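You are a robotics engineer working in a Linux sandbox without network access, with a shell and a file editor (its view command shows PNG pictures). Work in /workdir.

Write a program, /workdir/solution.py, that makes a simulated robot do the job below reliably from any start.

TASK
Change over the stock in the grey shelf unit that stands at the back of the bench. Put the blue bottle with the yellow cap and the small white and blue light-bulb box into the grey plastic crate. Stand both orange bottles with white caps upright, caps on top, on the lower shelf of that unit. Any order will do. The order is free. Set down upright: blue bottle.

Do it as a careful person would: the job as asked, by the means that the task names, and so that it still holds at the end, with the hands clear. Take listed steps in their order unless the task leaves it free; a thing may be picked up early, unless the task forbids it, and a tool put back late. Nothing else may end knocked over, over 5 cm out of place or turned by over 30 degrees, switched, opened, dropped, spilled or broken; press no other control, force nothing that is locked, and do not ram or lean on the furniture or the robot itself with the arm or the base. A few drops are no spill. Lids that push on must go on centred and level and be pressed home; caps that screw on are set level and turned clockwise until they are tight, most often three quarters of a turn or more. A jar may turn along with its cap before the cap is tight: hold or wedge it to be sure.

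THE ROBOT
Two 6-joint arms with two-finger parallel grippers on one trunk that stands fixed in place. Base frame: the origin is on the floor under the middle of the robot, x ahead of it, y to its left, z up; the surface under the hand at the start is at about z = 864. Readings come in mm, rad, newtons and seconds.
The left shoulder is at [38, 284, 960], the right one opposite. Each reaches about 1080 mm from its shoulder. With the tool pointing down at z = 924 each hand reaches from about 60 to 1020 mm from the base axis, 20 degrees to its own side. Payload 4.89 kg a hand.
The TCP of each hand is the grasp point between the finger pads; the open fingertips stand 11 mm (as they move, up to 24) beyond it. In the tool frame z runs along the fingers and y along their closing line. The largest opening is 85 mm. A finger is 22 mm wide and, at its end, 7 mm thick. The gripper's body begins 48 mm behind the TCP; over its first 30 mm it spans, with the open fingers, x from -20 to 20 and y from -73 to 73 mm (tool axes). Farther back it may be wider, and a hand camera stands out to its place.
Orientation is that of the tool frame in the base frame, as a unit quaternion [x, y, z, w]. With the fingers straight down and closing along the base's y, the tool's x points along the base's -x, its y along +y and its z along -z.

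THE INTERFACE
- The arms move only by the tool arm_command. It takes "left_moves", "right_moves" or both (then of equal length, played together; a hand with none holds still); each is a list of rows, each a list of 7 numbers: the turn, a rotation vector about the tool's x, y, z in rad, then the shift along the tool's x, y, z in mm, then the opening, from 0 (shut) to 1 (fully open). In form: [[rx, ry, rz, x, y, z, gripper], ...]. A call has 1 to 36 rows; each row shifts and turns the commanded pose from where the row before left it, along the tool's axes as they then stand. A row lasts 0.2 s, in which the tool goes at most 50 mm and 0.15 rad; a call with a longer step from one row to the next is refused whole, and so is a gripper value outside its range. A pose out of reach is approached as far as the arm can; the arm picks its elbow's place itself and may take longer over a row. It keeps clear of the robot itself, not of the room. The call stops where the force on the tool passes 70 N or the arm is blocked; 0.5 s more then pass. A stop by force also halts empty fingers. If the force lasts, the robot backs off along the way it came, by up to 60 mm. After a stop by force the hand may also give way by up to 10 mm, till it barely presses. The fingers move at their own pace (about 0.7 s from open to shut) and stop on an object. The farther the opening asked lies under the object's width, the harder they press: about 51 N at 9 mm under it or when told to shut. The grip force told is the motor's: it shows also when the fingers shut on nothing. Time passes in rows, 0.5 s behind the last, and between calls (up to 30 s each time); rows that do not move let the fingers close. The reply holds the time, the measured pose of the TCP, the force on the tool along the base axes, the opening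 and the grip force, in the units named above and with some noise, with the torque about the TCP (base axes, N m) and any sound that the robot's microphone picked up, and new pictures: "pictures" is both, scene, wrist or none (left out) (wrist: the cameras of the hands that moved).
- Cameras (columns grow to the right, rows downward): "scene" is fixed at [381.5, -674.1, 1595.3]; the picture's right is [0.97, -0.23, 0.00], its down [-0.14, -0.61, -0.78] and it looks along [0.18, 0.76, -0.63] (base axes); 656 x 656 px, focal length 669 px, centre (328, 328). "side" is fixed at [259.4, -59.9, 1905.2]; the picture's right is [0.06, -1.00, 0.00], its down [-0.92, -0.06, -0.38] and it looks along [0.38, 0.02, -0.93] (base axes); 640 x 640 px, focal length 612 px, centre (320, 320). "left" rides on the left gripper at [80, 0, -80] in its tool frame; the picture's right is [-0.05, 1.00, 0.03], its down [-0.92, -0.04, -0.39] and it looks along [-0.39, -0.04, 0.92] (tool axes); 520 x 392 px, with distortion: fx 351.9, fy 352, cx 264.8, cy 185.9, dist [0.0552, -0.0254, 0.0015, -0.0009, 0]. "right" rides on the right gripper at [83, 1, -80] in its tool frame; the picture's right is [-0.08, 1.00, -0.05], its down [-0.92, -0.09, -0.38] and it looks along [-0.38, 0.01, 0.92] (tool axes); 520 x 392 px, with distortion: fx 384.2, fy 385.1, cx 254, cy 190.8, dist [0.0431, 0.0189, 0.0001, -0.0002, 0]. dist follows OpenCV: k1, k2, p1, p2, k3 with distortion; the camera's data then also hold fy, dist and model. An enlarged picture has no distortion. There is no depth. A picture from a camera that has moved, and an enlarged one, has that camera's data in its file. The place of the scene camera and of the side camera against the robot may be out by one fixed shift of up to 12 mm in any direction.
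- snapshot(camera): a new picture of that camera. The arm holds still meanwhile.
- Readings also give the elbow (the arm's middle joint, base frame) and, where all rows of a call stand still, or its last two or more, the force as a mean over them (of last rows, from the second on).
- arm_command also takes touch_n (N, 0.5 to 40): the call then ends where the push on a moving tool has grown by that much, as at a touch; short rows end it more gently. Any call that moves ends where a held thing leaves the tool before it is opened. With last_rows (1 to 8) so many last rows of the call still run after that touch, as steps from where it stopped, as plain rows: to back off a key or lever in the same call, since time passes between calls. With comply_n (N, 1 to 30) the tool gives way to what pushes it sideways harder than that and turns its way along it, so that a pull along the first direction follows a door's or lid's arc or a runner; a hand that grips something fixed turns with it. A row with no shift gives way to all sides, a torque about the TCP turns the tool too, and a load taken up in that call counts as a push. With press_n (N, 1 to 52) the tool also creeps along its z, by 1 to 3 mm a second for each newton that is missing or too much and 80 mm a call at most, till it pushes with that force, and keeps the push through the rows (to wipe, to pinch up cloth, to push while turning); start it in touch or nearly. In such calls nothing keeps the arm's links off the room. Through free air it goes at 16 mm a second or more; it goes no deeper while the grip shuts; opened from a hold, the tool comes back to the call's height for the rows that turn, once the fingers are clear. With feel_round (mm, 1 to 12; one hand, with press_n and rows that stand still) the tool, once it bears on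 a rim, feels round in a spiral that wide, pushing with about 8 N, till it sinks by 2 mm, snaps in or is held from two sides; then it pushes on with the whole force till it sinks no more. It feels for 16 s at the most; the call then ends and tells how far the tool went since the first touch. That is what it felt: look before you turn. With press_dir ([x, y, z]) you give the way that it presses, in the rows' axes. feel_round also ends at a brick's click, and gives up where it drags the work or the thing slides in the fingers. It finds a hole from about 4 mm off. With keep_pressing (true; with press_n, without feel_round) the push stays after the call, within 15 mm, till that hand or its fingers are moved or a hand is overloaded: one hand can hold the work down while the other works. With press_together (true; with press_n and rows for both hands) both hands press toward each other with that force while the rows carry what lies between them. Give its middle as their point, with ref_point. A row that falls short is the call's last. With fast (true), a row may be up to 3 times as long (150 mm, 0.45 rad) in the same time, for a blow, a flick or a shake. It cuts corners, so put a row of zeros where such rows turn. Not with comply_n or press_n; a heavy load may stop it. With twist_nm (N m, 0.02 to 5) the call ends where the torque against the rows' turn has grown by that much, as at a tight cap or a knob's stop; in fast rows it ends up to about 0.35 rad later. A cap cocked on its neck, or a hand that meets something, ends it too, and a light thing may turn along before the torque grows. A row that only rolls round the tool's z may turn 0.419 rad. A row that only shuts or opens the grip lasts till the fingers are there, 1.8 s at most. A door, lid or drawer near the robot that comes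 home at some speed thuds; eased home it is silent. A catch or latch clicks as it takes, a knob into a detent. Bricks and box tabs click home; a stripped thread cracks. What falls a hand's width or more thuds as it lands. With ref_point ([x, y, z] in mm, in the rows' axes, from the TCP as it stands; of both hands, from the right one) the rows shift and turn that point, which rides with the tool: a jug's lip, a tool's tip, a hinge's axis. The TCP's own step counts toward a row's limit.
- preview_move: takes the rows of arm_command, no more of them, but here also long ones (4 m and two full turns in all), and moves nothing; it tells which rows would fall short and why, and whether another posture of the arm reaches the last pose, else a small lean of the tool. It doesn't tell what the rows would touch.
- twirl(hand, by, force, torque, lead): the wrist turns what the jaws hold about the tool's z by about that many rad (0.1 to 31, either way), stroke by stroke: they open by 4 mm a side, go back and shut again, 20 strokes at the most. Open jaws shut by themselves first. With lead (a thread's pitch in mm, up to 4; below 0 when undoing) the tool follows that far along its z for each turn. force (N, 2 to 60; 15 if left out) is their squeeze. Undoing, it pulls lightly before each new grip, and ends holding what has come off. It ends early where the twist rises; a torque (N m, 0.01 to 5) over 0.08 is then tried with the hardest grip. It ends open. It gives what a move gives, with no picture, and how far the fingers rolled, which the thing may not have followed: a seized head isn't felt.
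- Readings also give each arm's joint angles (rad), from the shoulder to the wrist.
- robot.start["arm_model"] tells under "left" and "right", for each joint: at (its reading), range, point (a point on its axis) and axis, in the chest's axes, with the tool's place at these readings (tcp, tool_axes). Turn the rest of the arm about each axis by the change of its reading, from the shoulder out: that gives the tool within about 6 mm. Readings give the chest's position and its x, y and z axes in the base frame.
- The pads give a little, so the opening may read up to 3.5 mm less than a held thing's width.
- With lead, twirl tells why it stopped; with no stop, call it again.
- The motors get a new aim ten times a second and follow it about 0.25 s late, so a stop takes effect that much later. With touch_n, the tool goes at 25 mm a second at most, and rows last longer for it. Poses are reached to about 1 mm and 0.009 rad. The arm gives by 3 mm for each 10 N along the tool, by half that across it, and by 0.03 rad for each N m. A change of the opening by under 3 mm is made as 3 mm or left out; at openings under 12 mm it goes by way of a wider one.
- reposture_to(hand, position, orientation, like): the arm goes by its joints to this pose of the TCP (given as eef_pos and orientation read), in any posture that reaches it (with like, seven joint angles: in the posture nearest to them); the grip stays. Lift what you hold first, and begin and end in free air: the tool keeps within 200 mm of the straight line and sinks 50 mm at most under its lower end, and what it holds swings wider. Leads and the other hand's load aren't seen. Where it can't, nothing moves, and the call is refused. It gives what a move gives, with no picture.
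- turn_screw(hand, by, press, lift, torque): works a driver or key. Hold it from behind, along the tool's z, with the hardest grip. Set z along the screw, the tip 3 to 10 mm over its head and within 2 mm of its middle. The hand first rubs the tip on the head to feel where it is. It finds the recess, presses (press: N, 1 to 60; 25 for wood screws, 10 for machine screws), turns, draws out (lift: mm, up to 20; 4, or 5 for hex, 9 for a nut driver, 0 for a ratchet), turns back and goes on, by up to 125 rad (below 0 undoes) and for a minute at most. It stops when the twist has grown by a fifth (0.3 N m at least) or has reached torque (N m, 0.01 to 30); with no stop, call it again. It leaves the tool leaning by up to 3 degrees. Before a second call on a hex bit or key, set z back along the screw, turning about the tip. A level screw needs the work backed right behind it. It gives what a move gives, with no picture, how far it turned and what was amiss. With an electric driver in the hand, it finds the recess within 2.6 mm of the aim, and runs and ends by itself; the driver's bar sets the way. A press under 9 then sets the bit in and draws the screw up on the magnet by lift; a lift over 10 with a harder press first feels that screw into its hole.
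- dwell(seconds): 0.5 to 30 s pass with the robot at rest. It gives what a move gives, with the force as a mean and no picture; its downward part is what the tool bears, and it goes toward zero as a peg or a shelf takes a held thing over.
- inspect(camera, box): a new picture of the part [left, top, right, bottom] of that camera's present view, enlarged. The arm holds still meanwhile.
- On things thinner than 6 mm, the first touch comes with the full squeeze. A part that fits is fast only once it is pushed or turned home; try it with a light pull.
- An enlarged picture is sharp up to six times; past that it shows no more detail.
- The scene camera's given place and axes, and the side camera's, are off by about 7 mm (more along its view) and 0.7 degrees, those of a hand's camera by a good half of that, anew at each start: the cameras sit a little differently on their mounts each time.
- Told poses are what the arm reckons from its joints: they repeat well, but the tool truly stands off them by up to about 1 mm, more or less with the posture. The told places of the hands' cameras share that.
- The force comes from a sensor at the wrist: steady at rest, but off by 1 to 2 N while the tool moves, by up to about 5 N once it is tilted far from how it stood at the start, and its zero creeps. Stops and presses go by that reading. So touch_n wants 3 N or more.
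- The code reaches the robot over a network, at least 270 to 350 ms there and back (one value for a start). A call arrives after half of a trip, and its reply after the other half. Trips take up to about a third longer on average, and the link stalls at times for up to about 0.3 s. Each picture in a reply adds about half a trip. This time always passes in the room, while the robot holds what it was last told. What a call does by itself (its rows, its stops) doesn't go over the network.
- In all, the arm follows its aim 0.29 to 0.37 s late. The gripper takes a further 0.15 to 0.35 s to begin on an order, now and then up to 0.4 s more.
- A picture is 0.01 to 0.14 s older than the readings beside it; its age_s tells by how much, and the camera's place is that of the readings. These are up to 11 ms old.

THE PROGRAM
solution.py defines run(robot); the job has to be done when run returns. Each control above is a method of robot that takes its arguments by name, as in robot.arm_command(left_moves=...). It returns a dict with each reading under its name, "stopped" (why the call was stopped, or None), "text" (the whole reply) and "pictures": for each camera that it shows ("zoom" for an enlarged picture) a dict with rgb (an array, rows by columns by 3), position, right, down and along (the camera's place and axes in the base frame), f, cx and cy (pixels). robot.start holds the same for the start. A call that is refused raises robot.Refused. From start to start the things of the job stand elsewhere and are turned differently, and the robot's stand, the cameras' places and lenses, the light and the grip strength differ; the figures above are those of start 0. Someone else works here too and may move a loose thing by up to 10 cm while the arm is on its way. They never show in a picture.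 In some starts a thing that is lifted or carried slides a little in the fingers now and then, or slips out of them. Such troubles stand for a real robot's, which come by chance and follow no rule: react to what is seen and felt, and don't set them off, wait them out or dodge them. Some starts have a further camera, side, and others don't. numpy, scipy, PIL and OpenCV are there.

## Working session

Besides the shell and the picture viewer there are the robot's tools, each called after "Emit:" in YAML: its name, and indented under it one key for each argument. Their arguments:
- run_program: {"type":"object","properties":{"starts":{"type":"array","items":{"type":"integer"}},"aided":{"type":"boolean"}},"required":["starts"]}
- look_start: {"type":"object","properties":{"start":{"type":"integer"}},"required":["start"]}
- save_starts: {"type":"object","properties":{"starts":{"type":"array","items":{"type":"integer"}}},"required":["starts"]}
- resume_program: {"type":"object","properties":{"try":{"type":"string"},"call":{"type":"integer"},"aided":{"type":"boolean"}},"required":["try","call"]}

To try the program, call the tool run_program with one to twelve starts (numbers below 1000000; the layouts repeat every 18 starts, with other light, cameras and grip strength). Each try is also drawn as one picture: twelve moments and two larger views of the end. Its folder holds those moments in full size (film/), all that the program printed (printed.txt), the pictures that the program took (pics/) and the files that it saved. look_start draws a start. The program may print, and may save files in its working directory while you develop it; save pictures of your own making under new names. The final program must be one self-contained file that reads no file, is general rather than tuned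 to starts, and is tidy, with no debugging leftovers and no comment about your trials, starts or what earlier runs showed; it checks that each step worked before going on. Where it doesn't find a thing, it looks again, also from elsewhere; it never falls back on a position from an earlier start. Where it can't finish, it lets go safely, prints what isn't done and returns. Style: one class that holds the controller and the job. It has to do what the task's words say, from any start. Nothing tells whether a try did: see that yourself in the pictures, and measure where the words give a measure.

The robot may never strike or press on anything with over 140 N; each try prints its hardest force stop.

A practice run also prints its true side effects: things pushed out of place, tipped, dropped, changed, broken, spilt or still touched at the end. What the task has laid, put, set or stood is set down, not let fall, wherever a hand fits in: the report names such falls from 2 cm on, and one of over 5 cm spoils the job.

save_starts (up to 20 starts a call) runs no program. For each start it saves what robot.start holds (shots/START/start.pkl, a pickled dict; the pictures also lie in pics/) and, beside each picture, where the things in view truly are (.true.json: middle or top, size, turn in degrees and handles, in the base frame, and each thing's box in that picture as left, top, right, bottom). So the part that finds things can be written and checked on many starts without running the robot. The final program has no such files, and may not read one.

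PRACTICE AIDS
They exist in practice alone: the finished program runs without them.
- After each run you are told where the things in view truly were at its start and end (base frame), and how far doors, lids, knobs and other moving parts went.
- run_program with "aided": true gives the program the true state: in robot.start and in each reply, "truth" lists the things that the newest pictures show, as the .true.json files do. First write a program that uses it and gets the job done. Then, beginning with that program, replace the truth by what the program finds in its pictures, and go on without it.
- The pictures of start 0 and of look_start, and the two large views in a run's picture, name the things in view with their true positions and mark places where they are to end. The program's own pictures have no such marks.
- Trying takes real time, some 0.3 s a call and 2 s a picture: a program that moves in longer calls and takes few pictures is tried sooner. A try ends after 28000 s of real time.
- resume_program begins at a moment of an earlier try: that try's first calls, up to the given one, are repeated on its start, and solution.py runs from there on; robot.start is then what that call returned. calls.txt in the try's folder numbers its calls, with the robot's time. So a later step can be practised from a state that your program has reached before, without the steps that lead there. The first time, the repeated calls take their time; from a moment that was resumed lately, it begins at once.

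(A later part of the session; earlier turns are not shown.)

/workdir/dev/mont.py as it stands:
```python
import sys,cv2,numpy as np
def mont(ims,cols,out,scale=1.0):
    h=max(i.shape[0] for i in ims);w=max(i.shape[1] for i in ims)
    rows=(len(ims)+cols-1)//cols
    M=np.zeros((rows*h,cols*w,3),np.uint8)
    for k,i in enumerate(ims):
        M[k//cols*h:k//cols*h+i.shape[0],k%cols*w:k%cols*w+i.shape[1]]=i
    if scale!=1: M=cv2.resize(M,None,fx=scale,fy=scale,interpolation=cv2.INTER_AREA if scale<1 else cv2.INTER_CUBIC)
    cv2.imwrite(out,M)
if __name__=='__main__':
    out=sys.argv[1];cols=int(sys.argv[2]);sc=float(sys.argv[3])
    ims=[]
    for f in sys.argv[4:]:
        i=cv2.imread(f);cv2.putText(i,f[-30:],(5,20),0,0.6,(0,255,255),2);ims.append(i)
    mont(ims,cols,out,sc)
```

```bash
cd /workdir; head -5 runs/005_start0/printed.txt | cut -c1-500; grep -n "" runs/005_start0/printed.txt | sed -n '28,75p' | cut -c1-260; python3 - <<'E'
import pickle,sys,cv2
sys.path.insert(0,'dev')
from mont import mont
D=pickle.load(open('runs/005_start0/data.pkl','rb'))
ims=[]
for i,d in enumerate(D):
    im=d[1]['rgb'][:392,:520,::-1].copy();cv2.putText(im,str(i),(5,20),0,0.6,(0,255,255),2);ims.append(im)
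mont(ims[:12],3,'pics/m1.png',1.2);mont(ims[14:26],3,'pics/m2.png',1.2);mont(ims[26:],3,'pics/m3.png',0.8)
E
```

```text
right go [ 400. -170. 1330.   50.   25.] err [-0.3  0.2  0.5] [ 0.05  0.03 -0.13] q [-0.283, -0.745, 0.0, 2.072, 2.04, 0.593, -0.766] F [-1.9, 3.9, 1.0] M [-0.36, -0.03, -0.46] w 85.1 0.1 t 3.3
left go [ 560.   30. 1200.  -40.   90.] err [-0.6 -0.  -0.2] [ 0.15  0.07 -0.01] q [0.449, 0.326, 0.0, 1.04, 1.363, 1.571, -0.25] F [-0.4, 0.6, 0.3] M [-0.09, -0.04, 0.0] w 85.1 0.0 t 5.5
dict_keys(['stopped', 'text', '1.01 times; it has an f, cx and cy of its own', 'truth', 'pictures']) 1.01 times; it has an f, cx and cy of its own
left go [ 560.   30. 1200.   50.   90.] err [-0.4 -0.1  0. ] [0.1  0.05 0.1 ] q [0.449, 0.325, 0.0, 1.044, 1.368, 1.569, 1.319] F [-0.1, 0.4, -0.2] M [-0.05, 0.01, 0.0] w 85.1 0.0 t 10.1
left jaw 0.65 [559.6, 29.9, 1200.0] F [0.0, -0.1, 0.1] M [0.02, 0.01, 0.01] w 55.2 0.2
28:    {'name': 'toilet gel bottle', 'centre': [886.0, 128.0, 1028.0], 'yaw': 151.0, 'tilt': 0, 'foot_top_z': [934.0, 1122.0]}
29:    {'name': 'toilet gel cap', 'centre': [886.0, 128.0, 1129.0], 'yaw': 151.0, 'tilt': 0, 'foot_top_z': [1109.0, 1150.0]}
30:left go [ 886.  128. 1143.    0.   30.] err [ 0.6  0.  -2.7] [ 0.04 -0.51 -0.16] q [0.244, 0.625, 0.0, 1.288, 2.955, 1.784, 0.126] F [2.3, -2.7, -8.8] M [0.14, -0.16, 0.31] w 28.8 51.2 t 94.1
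31:    {'name': 'toilet gel bottle', 'centre': [888.0, 128.0, 1051.0], 'yaw': 151.0, 'tilt': 1, 'foot_top_z': [956.0, 1146.0]}
32:    {'name': 'toilet gel cap', 'centre': [886.0, 128.0, 1152.0], 'yaw': 151.0, 'tilt': 1, 'foot_top_z': [1131.0, 1173.0]}
33:left go [ 861.  188. 1143.    0.   30.] err [ 1.2 -2.1 -3.2] [-0.95 -0.26  0.42] q [0.171, 0.524, 0.0, 1.452, 3.021, 1.737, 0.079] F [5.4, -10.9, -18.2] M [0.76, -0.54, 0.95] w 28.8 50.7 t 97.6
34:    {'name': 'toilet gel bottle', 'centre': [863.0, 187.0, 1051.0], 'yaw': 152.0, 'tilt': 1, 'foot_top_z': [956.0, 1145.0]}
35:    {'name': 'toilet gel cap', 'centre': [862.0, 186.0, 1151.0], 'yaw': 152.0, 'tilt': 1, 'foot_top_z': [1131.0, 1172.0]}
36:STOP stopped in row 3 (left hand): the force on the tool changed by as much as was asked; the commanded pose now lies on the row's line, as far along as the tool got
37:left go [ 861.  188. 1108.    0.   30.] err [ 0.5 -0.9 32.7] [-0.16 -0.67 -0.04] q [0.166, 0.522, 0.0, 1.459, 3.035, 1.719, 0.082] F [2.3, -1.3, -7.0] M [-0.1, 0.0, 0.22] w 28.8 50.8 t 99.5
38:t: 99.5
39:left_eef_pos: [861.5, 187.1, 1140.7]
40:left_orientation: [-0.001, 0.863, 0.001, 0.505]
41:left_ft_force: [2.3, -1.3, -7.0]
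42:left_moment: [-0.1, 0.0, 0.22]
43:left_grip_width: 28.8
44:left_grip_force: 50.8
45:left_joint angles: [0.166, 0.522, 0.0, 1.459, 3.035, 1.719, 0.082]
46:left_elbow: [268.0, 378.0, 1328.1]
47:right_eef_pos: [149.4, -799.4, 1298.7]
48:right_orientation: [0.708, 0.706, 0.002, 0.001]
49:right_ft_force: [-0.4, 0.0, 0.1]
50:right_moment: [-0.01, -0.05, 0.0]
51:right_grip_width: 85.1
52:right_grip_force: 0.0
53:right_joint angles: [-1.693, -0.211, 0.0, 1.347, 1.134, 1.567, -0.12]
54:right_elbow: [78.0, -331.8, 1376.2]
55:left joints allow a turn about the tool's z of: [3.142, -2.967]
56:chest position: [-0.0, 0.1, 960.0]
57:chest axes: [[1.0, 0.0001, -0.0002], [-0.0001, 1.0, -0.0001], [0.0002, 0.0001, 1.0]]
58:stopped in row 3 (left hand): the force on the tool changed by as much as was asked; the commanded pose now lies on the row's line, as far along as the tool got
59:    {'name': 'toilet gel bottle', 'centre': [862.0, 187.0, 1051.0], 'yaw': 152.0, 'tilt': 1, 'foot_top_z': [956.0, 1146.0]}
60:    {'name': 'toilet gel cap', 'centre': [861.0, 186.0, 1152.0], 'yaw': 152.0, 'tilt': 1, 'foot_top_z': [1131.0, 1173.0]}
61:left jaw 0 [861.1, 186.1, 1140.3] F [1.9, -3.1, -3.9] M [0.12, 0.22, 0.37] w 28.8 50.5
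62:left jaw 0.7 [861.5, 186.1, 1140.5] F [2.5, -2.8, -0.7] M [0.1, 0.14, 0.32] w 59.6 0.1
63:    {'name': 'toilet gel bottle', 'centre': [865.0, 191.0, 1028.0], 'yaw': 153.0, 'tilt': 0, 'foot_top_z': [934.0, 1122.0]}
64:    {'name': 'toilet gel cap', 'centre': [865.0, 191.0, 1129.0], 'yaw': 153.0, 'tilt': 0, 'foot_top_z': [1109.0, 1150.0]}
65:left go [ 740.  188. 1130.    0.   30.] err [-0.2 -0.3 -0.1] [-0.37 -0.   -0.18] q [0.204, 0.29, 0.0, 1.824, 3.15, 1.754, 0.106] F [2.0, -2.2, 0.3] M [0.08, 0.17, 0.27] w 59.6 0.0 t 106.2
66:left go [ 762.  -18. 1107.  -17.   45.] err [-1.1  0.1 -0.7] [-0.18  0.36  0.23] q [0.422, 0.508, 0.0, 1.384, 2.665, 1.662, 0.086] F [1.9, -2.0, 0.2] M [0.14, 0.2, 0.12] w 59.6 0.0 t 108.5
67:left go [ 843.  -43. 1022.  -17.   45.] err [-0.3 -0.2  0.8] [ 0.21 -0.23 -0.14] q [0.407, 0.77, 0.0, 1.175, 2.73, 1.646, 0.079] F [1.2, -2.4, 1.3] M [0.21, 0.17, 0.2] w 60.0 0.6 t 115.0
68:left jaw 0.7764705882352941 [843.7, -43.1, 1022.4] F [1.9, -2.1, 0.7] M [0.17, 0.23, 0.14] w 66.0 0.0
69:left jaw 0.7294117647058823 [843.7, -43.1, 1022.5] F [1.5, -2.2, 0.6] M [0.16, 0.18, 0.15] w 62.1 0.0
70:left jaw 0.6941176470588235 [843.6, -43.1, 1022.7] F [1.6, -1.5, 0.9] M [0.12, 0.19, 0.1] w 59.1 1.6
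71:left jaw 0.6588235294117647 [843.5, -43.0, 1022.9] F [1.7, -1.8, 0.7] M [0.13, 0.19, 0.13] w 56.8 4.3
72:left jaw 0.6235294117647059 [843.2, -42.9, 1022.6] F [1.7, -2.0, 2.7] M [0.16, 0.24, 0.14] w 54.5 6.9
73:left jaw 0.5882352941176471 [843.0, -42.8, 1023.0] F [1.3, -1.9, 1.6] M [0.13, 0.15, 0.14] w 52.0 8.5
74:left go [ 843.  -43. 1047.  -17.   45.] err [-0.1 -0.9 -0.6] [ 0.11 -0.22 -0.1 ] q [0.408, 0.75, 0.0, 1.143, 2.679, 1.648, 0.08] F [2.1, -1.8, -0.2] M [0.12, 0.23, 0.09] w 52.0 7.8 t 128.6
75:    {'name': 'boxed bulb', 'centre': [845.0, -45.0, 1015.0], 'corners': [[883.0, -26.0, 1070.0], [825.0, -8.0, 958.0], [808.0, -63.0, 959.0], [863.0, -81.0, 958.0]], 'top_z': 1072.0}
```

View /workdir/pics/m1.png

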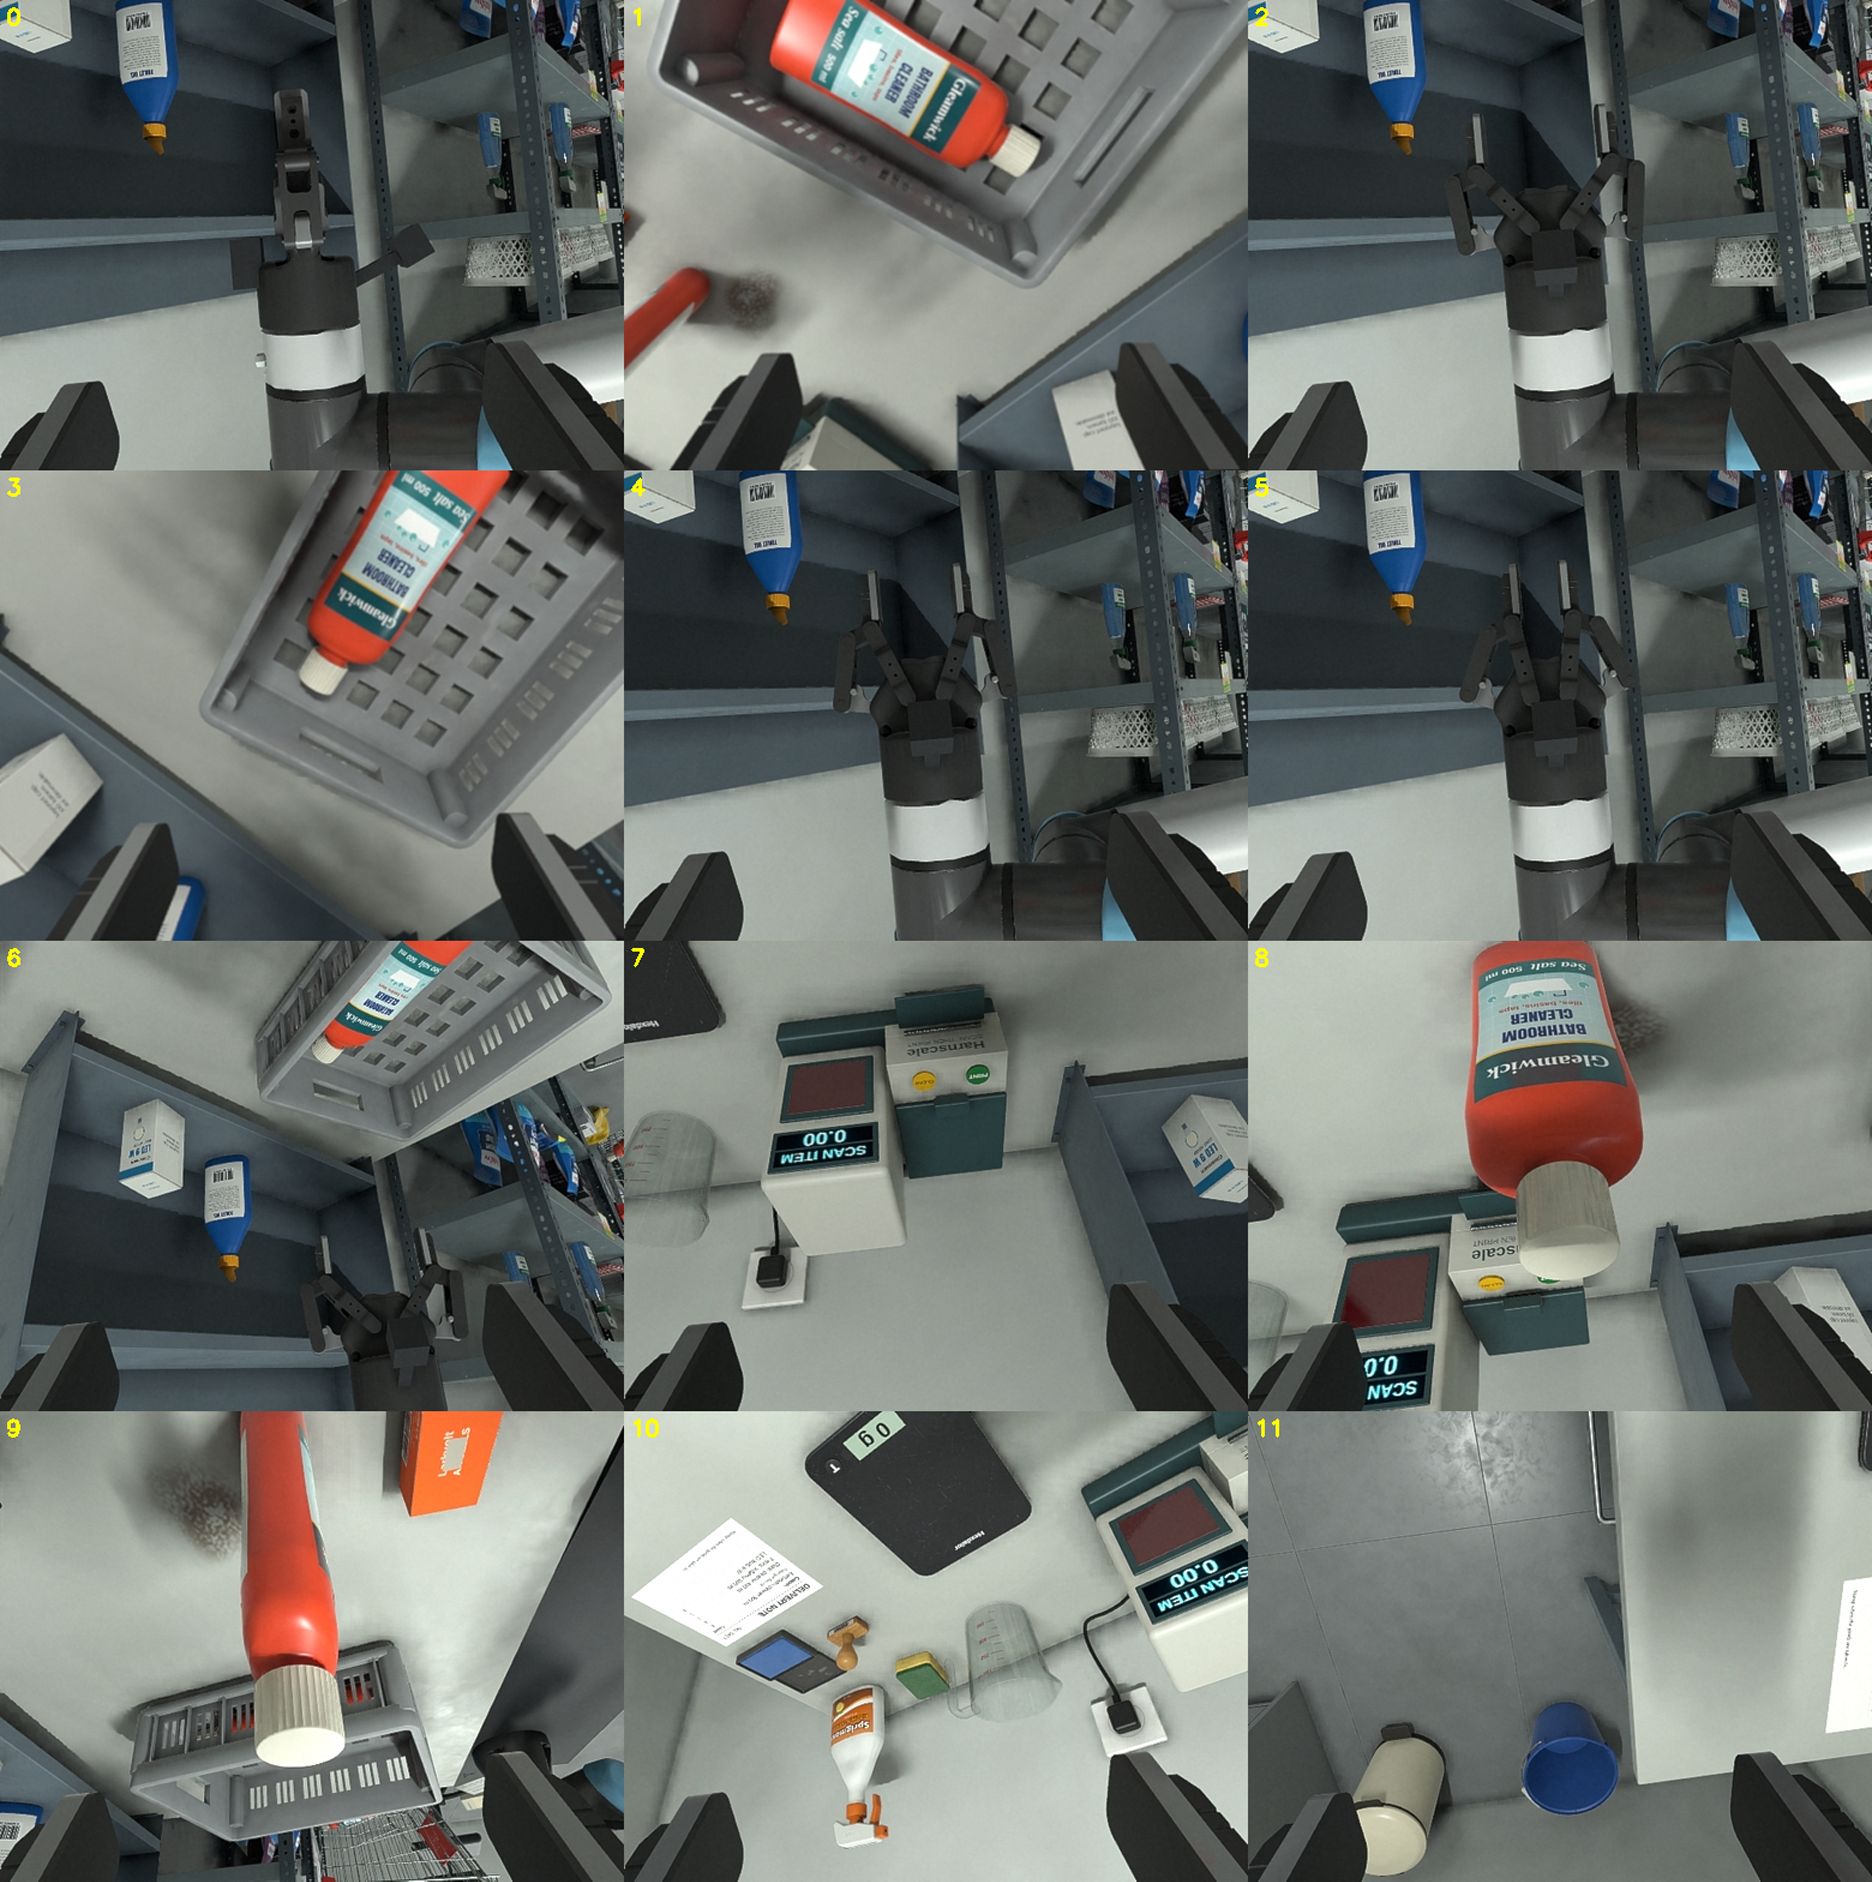

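View /workdir/pics/m2.png

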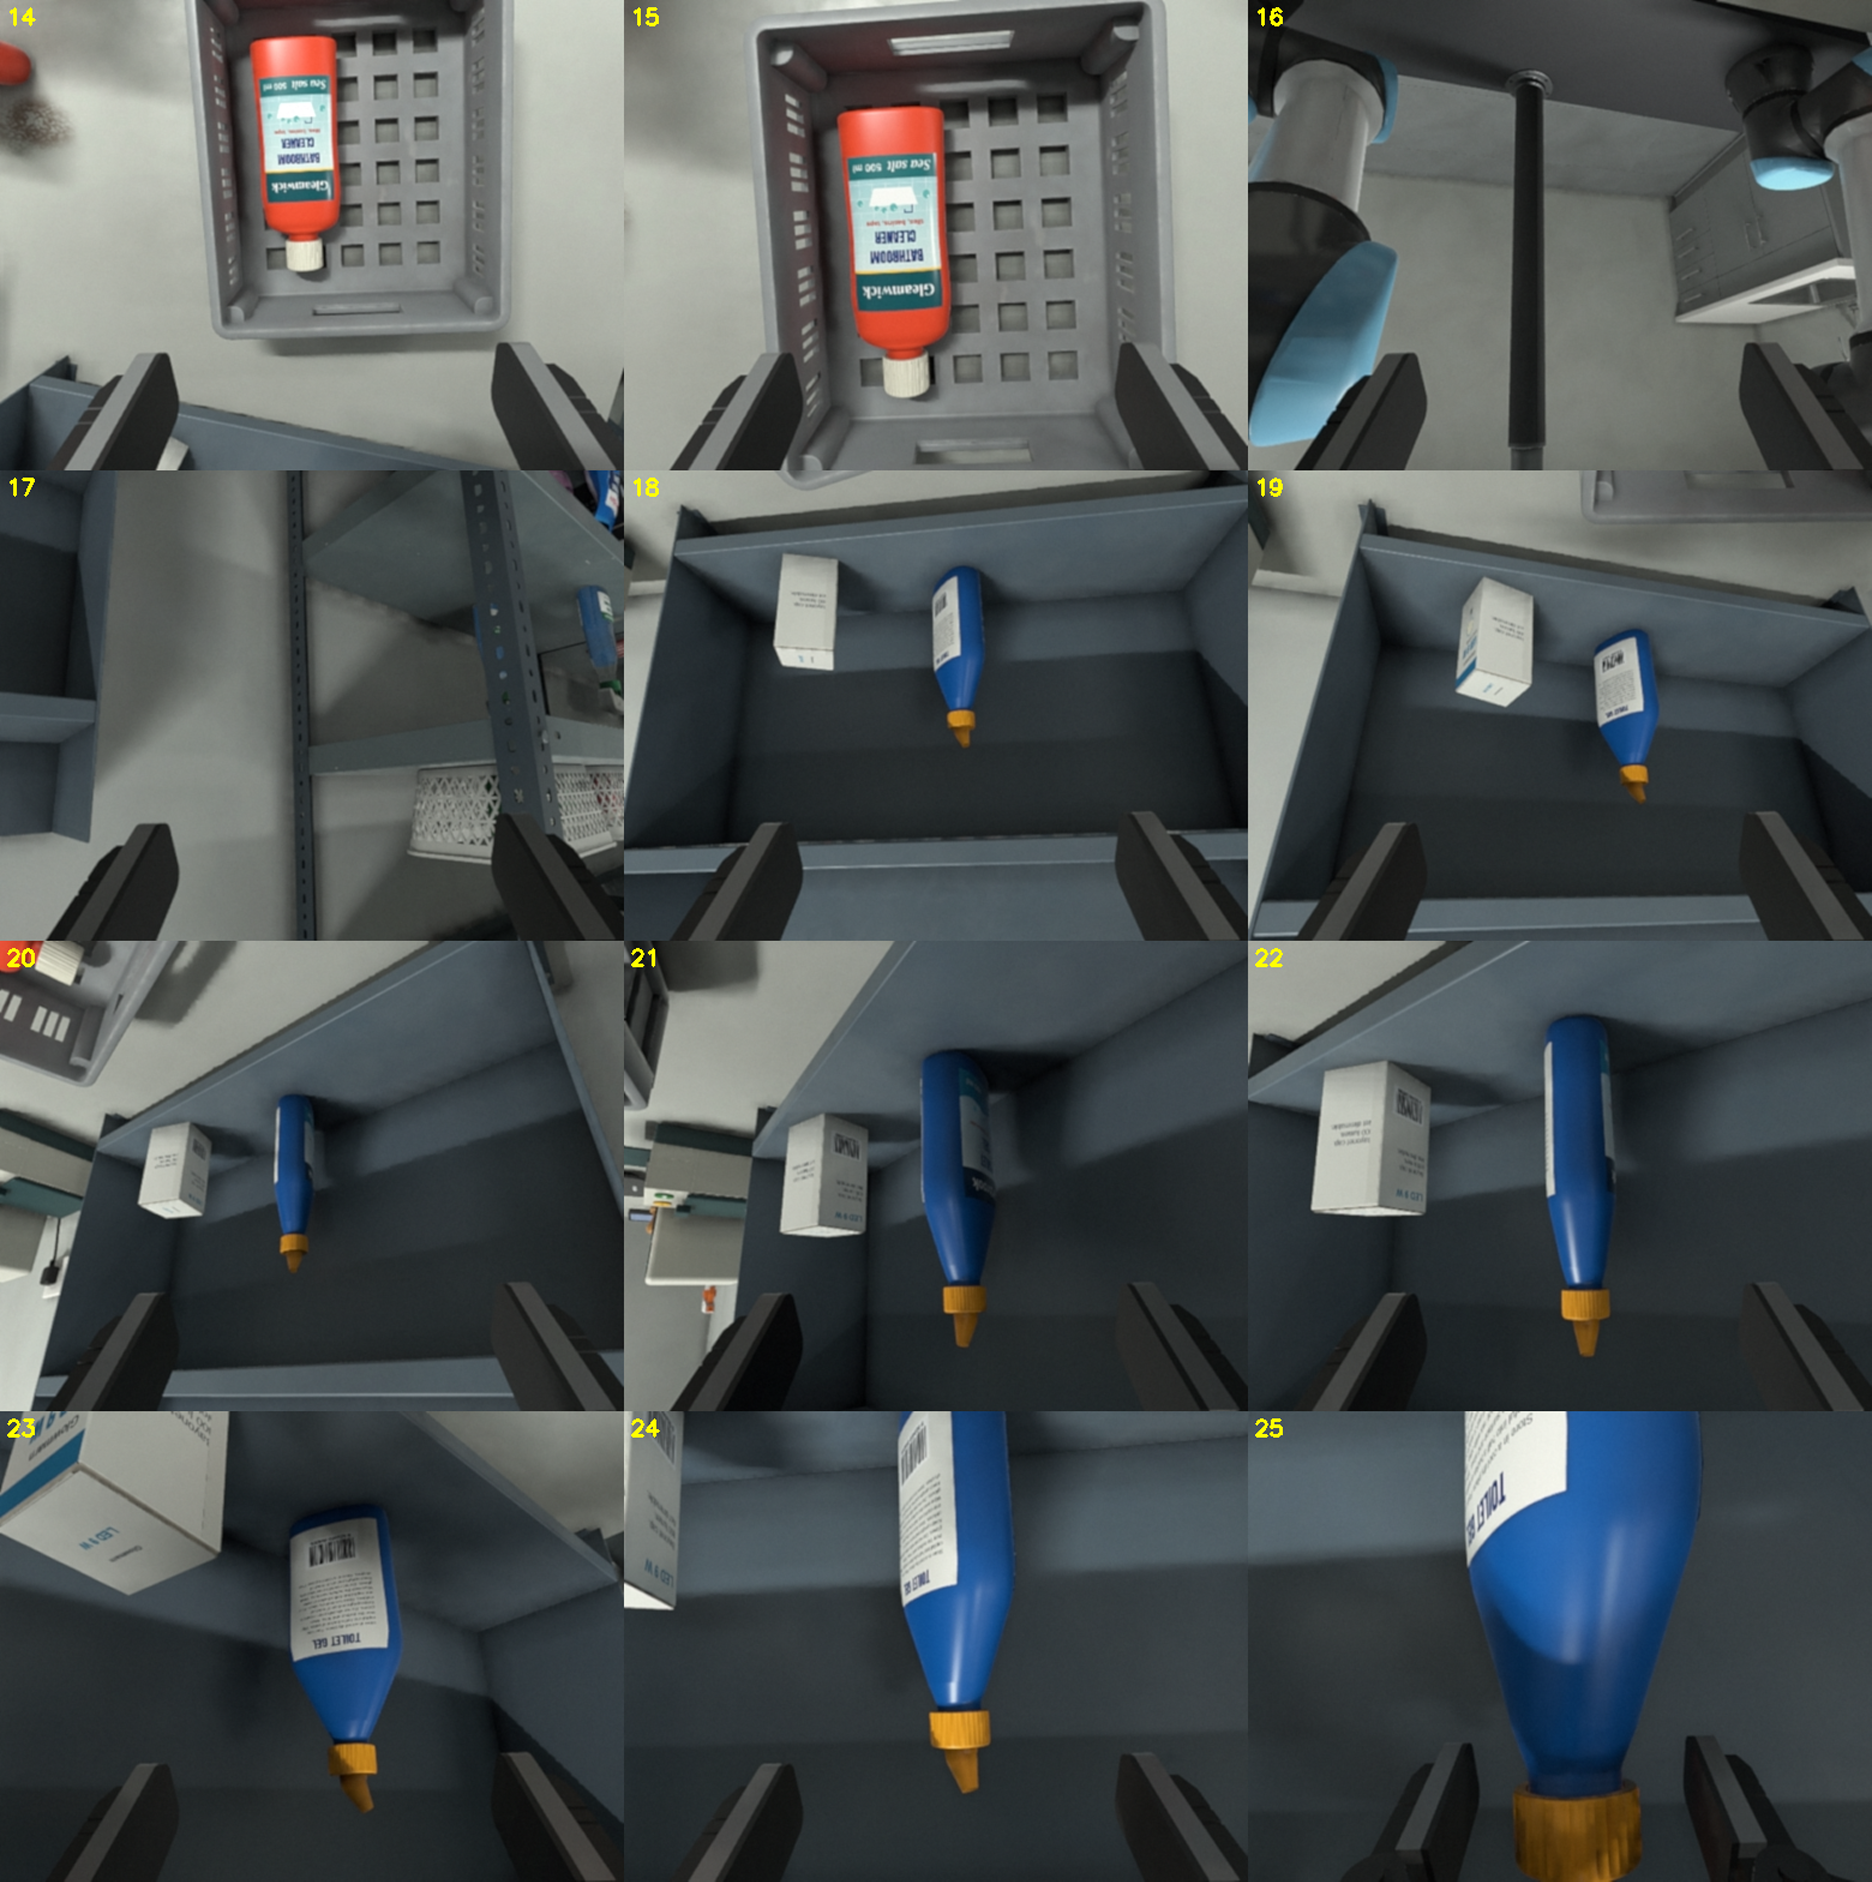

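View /workdir/pics/m3.png

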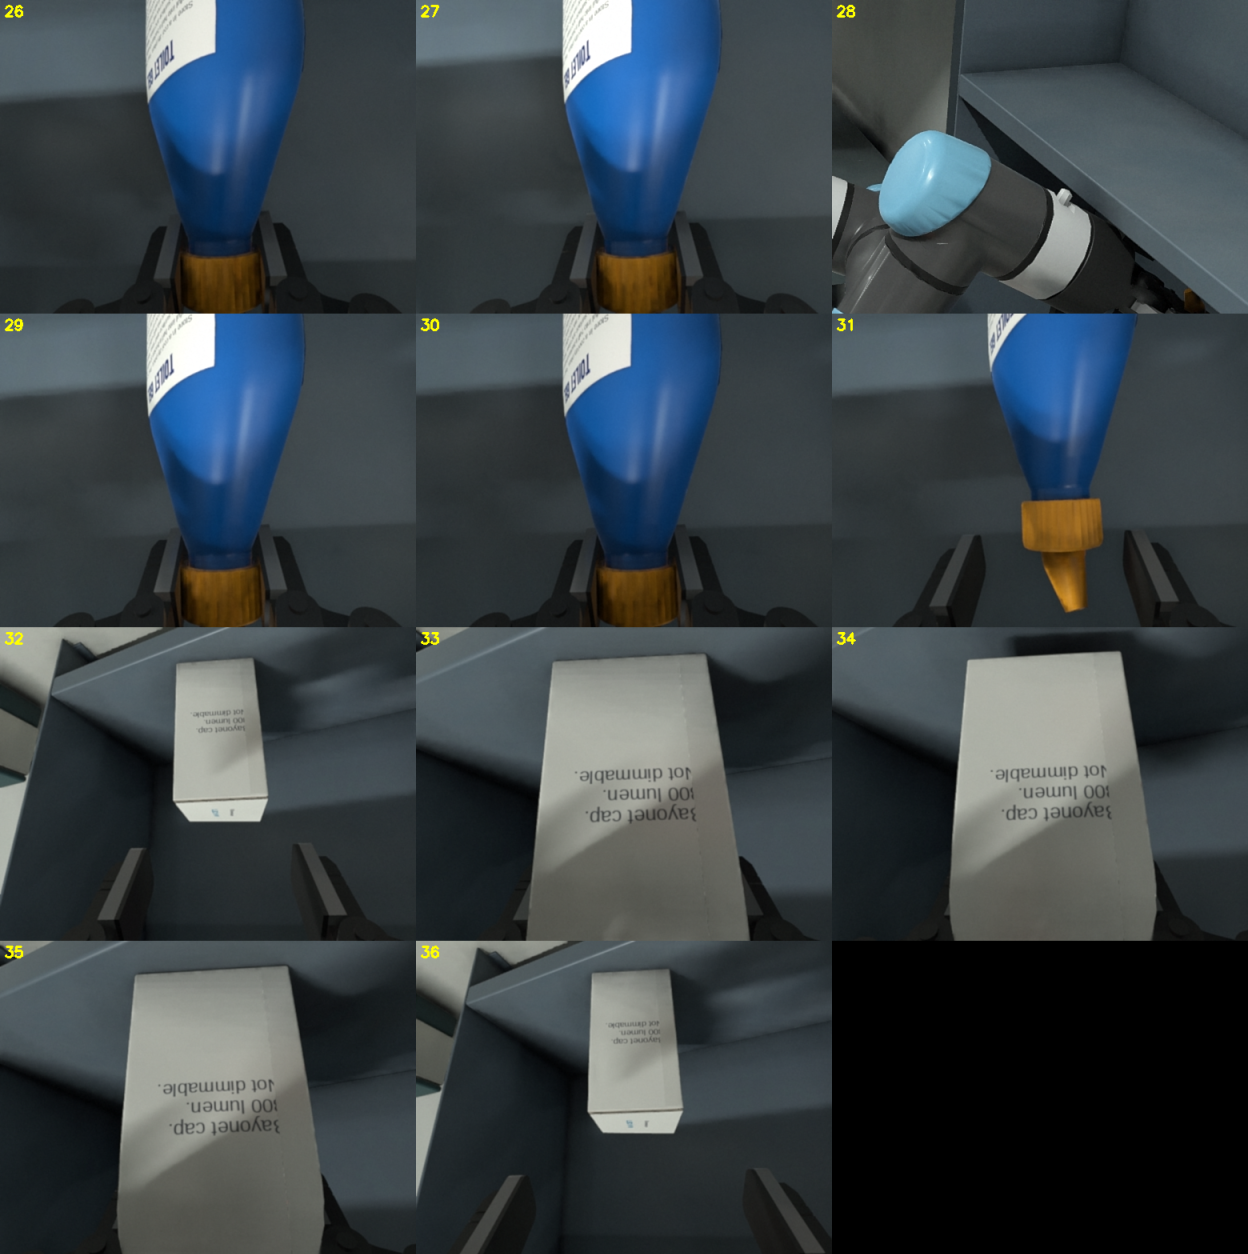

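```bash
cd /workdir; cat > dev/rect.py <<'E'
import pickle,sys,cv2,numpy as np
sys.path.insert(0,'/workdir/dev')
from mont import mont
from scipy.spatial.transform import Rotation as Rot
D=pickle.load(open('/workdir/runs/005_start0/data.pkl','rb'))
def rect(p,o,a,b,ra,rb,s=3,grid=20,gam=0.55):
    A,Bb=np.meshgrid(np.arange(ra[0],ra[1],1/s),np.arange(rb[0],rb[1],1/s))
    P=np.array(o)+A[...,None]*np.array(a)+Bb[...,None]*np.array(b)-p['position']
    z=P@p['along'];u=p['cx']+p['f']*(P@p['right'])/z-.5;v=p['cy']+p['f']*(P@p['down'])/z-.5
    im=cv2.remap(p['rgb'][...,::-1],u.astype('f'),v.astype('f'),cv2.INTER_CUBIC);im=(255*(im/255.)**gam).astype('uint8');g=im.copy()
    for x in range(-2000,2000,grid):
        if ra[0]<=x<ra[1]: X=int((x-ra[0])*s);cv2.line(g,(X,0),(X,9999),(0,255,0));
        if rb[0]<=x<rb[1]: X=int((x-rb[0])*s);cv2.line(g,(0,X),(9999,X),(0,255,0));
    im=cv2.addWeighted(im,.75,g,.25,0)
    for x in range(-2000,2000,grid):
        if ra[0]<=x<ra[1]: cv2.putText(im,str(x),(int((x-ra[0])*s)+2,12),0,.42,(0,255,255))
        if rb[0]<=x<rb[1]: cv2.putText(im,str(x),(2,int((x-rb[0])*s)-2),0,.42,(0,255,255))
    return im
def tool(i): return np.array(D[i][2]['left_eef_pos']),Rot.from_quat(D[i][2]['left_orientation']).as_matrix()
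if __name__=='__main__':
    ims=[]
    p,R=tool(0);ims.append(rect(D[0][1],p,R[:,0],R[:,2],(-110,130),(-250,40)))
    for i in (2,4,5):
        p,R=tool(i);ims.append(rect(D[i][1],p+10*R[:,0],R[:,1],R[:,2],(-110,130),(-250,40)))
    mont(ims,2,'/workdir/pics/m1.png')
    a=np.radians(16);u=np.array([np.cos(a),np.sin(a),0]);v=np.array([-u[1],u[0],0])
    ims=[rect(D[15][1],[487,86,974],v,u,(-160,160),(-190,190),2.2,gam=.8),rect(D[14][1],[487,86,974],v,u,(-160,160),(-190,190),2.2,gam=.8),rect(D[15][1],[487,86,876],v,u,(-160,160),(-190,190),2.2,gam=.8),rect(D[15][1],np.array([502,36,899])-113*u,v,u,(-100,100),(-10,250),3.2,10,gam=.8)]
    mont(ims,2,'/workdir/pics/m2.png')
E
python3 dev/rect.py
python3 - <<'E'
import sys;sys.path.insert(0,'/workdir/dev')
from rect import *
a=np.radians(3);R=np.array([[np.cos(a),-np.sin(a),0],[np.sin(a),np.cos(a),0],[0,0,1]])
def ray(i,u,v):
    p=D[i][1];u=u/1.2%520;v=v/1.2%392
    d=p['along']+(u-p['cx'])/p['f']*p['right']+(v-p['cy'])/p['f']*p['down']
    return R.T@(p['position']-[864,125,864]),R.T@d/np.linalg.norm(d)
def tri(obs):
    A=0;b=0;rs=[ray(s,u,v) for s,(u,v) in obs.items()]
    for o,d in rs:
        P=np.eye(3)-np.outer(d,d);A=A+P;b=b+P@o
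    x=np.linalg.solve(A,b)
    return x.round(0),[round(float(np.linalg.norm(np.cross(x-o,d)))) for o,d in rs]
def pl(i,u,v,ax,val):
    o,d=ray(i,u,v);return (o+d*(val-o[ax])/d[ax]).round()
print('lower front right top',tri({18:(675,554),19:(1363,547),20:(97,1151),21:(754,1155)}))
print('lower back right',tri({18:(752,622),19:(1380,643)}),pl(18,752,622,2,70),pl(18,1185,592,2,70),pl(19,1783,687,2,70),pl(23,482,1632,2,70))
print('lower front left',pl(19,1868,627,2,70),pl(23,618,1582,2,70),pl(18,675,554,2,70),pl(19,1363,547,2,70))
for u,v in ((950,840),(950,862),(950,510),(950,523)): print(pl(18,u,v,0,-90))
for u,v in ((1550,903),(1550,930)): print(pl(19,u,v,0,-90))
print('top',pl(17,91,840,1,300),pl(17,97,703,1,300),pl(17,96,721,1,300))
print('rack post',tri({17:(485,715),0:(535,222)}),tri({17:(308,747),0:(397,219)}))
print('bench',pl(11,1617,1420,2,0),pl(11,1637,1782,2,0),pl(9,600,1470,2,0),pl(9,440,1760,2,0))
print('scale',pl(10,805,1462,2,15),pl(10,922,1577,2,15),pl(10,1032,1522,2,15),'jug',pl(10,1000,1630,2,0),'spray',pl(10,857,1700,2,0))
print('pole',R@pl(16,1529,82,2,960-163-864)+[864,125,864],R@pl(16,1529,446,1,-80)+[864,125,864])
print('labeller',pl(7,778,1022,2,0),pl(7,985,986,2,30),pl(7,895,996,2,30))
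E
```

```text
lower front right top (array([ -78., -304.,   80.]), [1, 1, 2, 2])
lower back right (array([  94., -309.,   78.]), [1, 1]) [ 108. -318.   70.] [109. 318.  70.] [100. 315.  70.] [ 93. 324.  70.]
lower front left [-71. 309.  70.] [-74. 315.  70.] [ -65. -316.   70.] [ -69. -307.   70.]
[-90.  -6. 387.]
[-90.  -6. 404.]
[-90.   4.  65.]
[-90.   3.  81.]
[ -90. -120.  391.]
[ -90. -120.  408.]
top [-132.  300.  501.] [-116.  300.  399.] [-118.  300.  413.]
rack post (array([-293.,  567.,  412.]), [1, 1]) (array([ 36., 634., 390.]), [18, 18])
bench [-663. -790.    0.] [ -672. -1246.     0.] [-657. -381.    0.] [-605.  178.    0.]
scale [-427. -873.   15.] [-215. -877.   15.] [-205. -719.   15.] jug [ -23. -858.    0.] spray [  -15. -1176.     0.]
pole [-87.815604    1.0159043 797.       ] [ -91.4961064    -5.18521673 1416.        ]
labeller [-203. -663.    0.] [-233. -433.   30.] [-235. -526.   30.]
```

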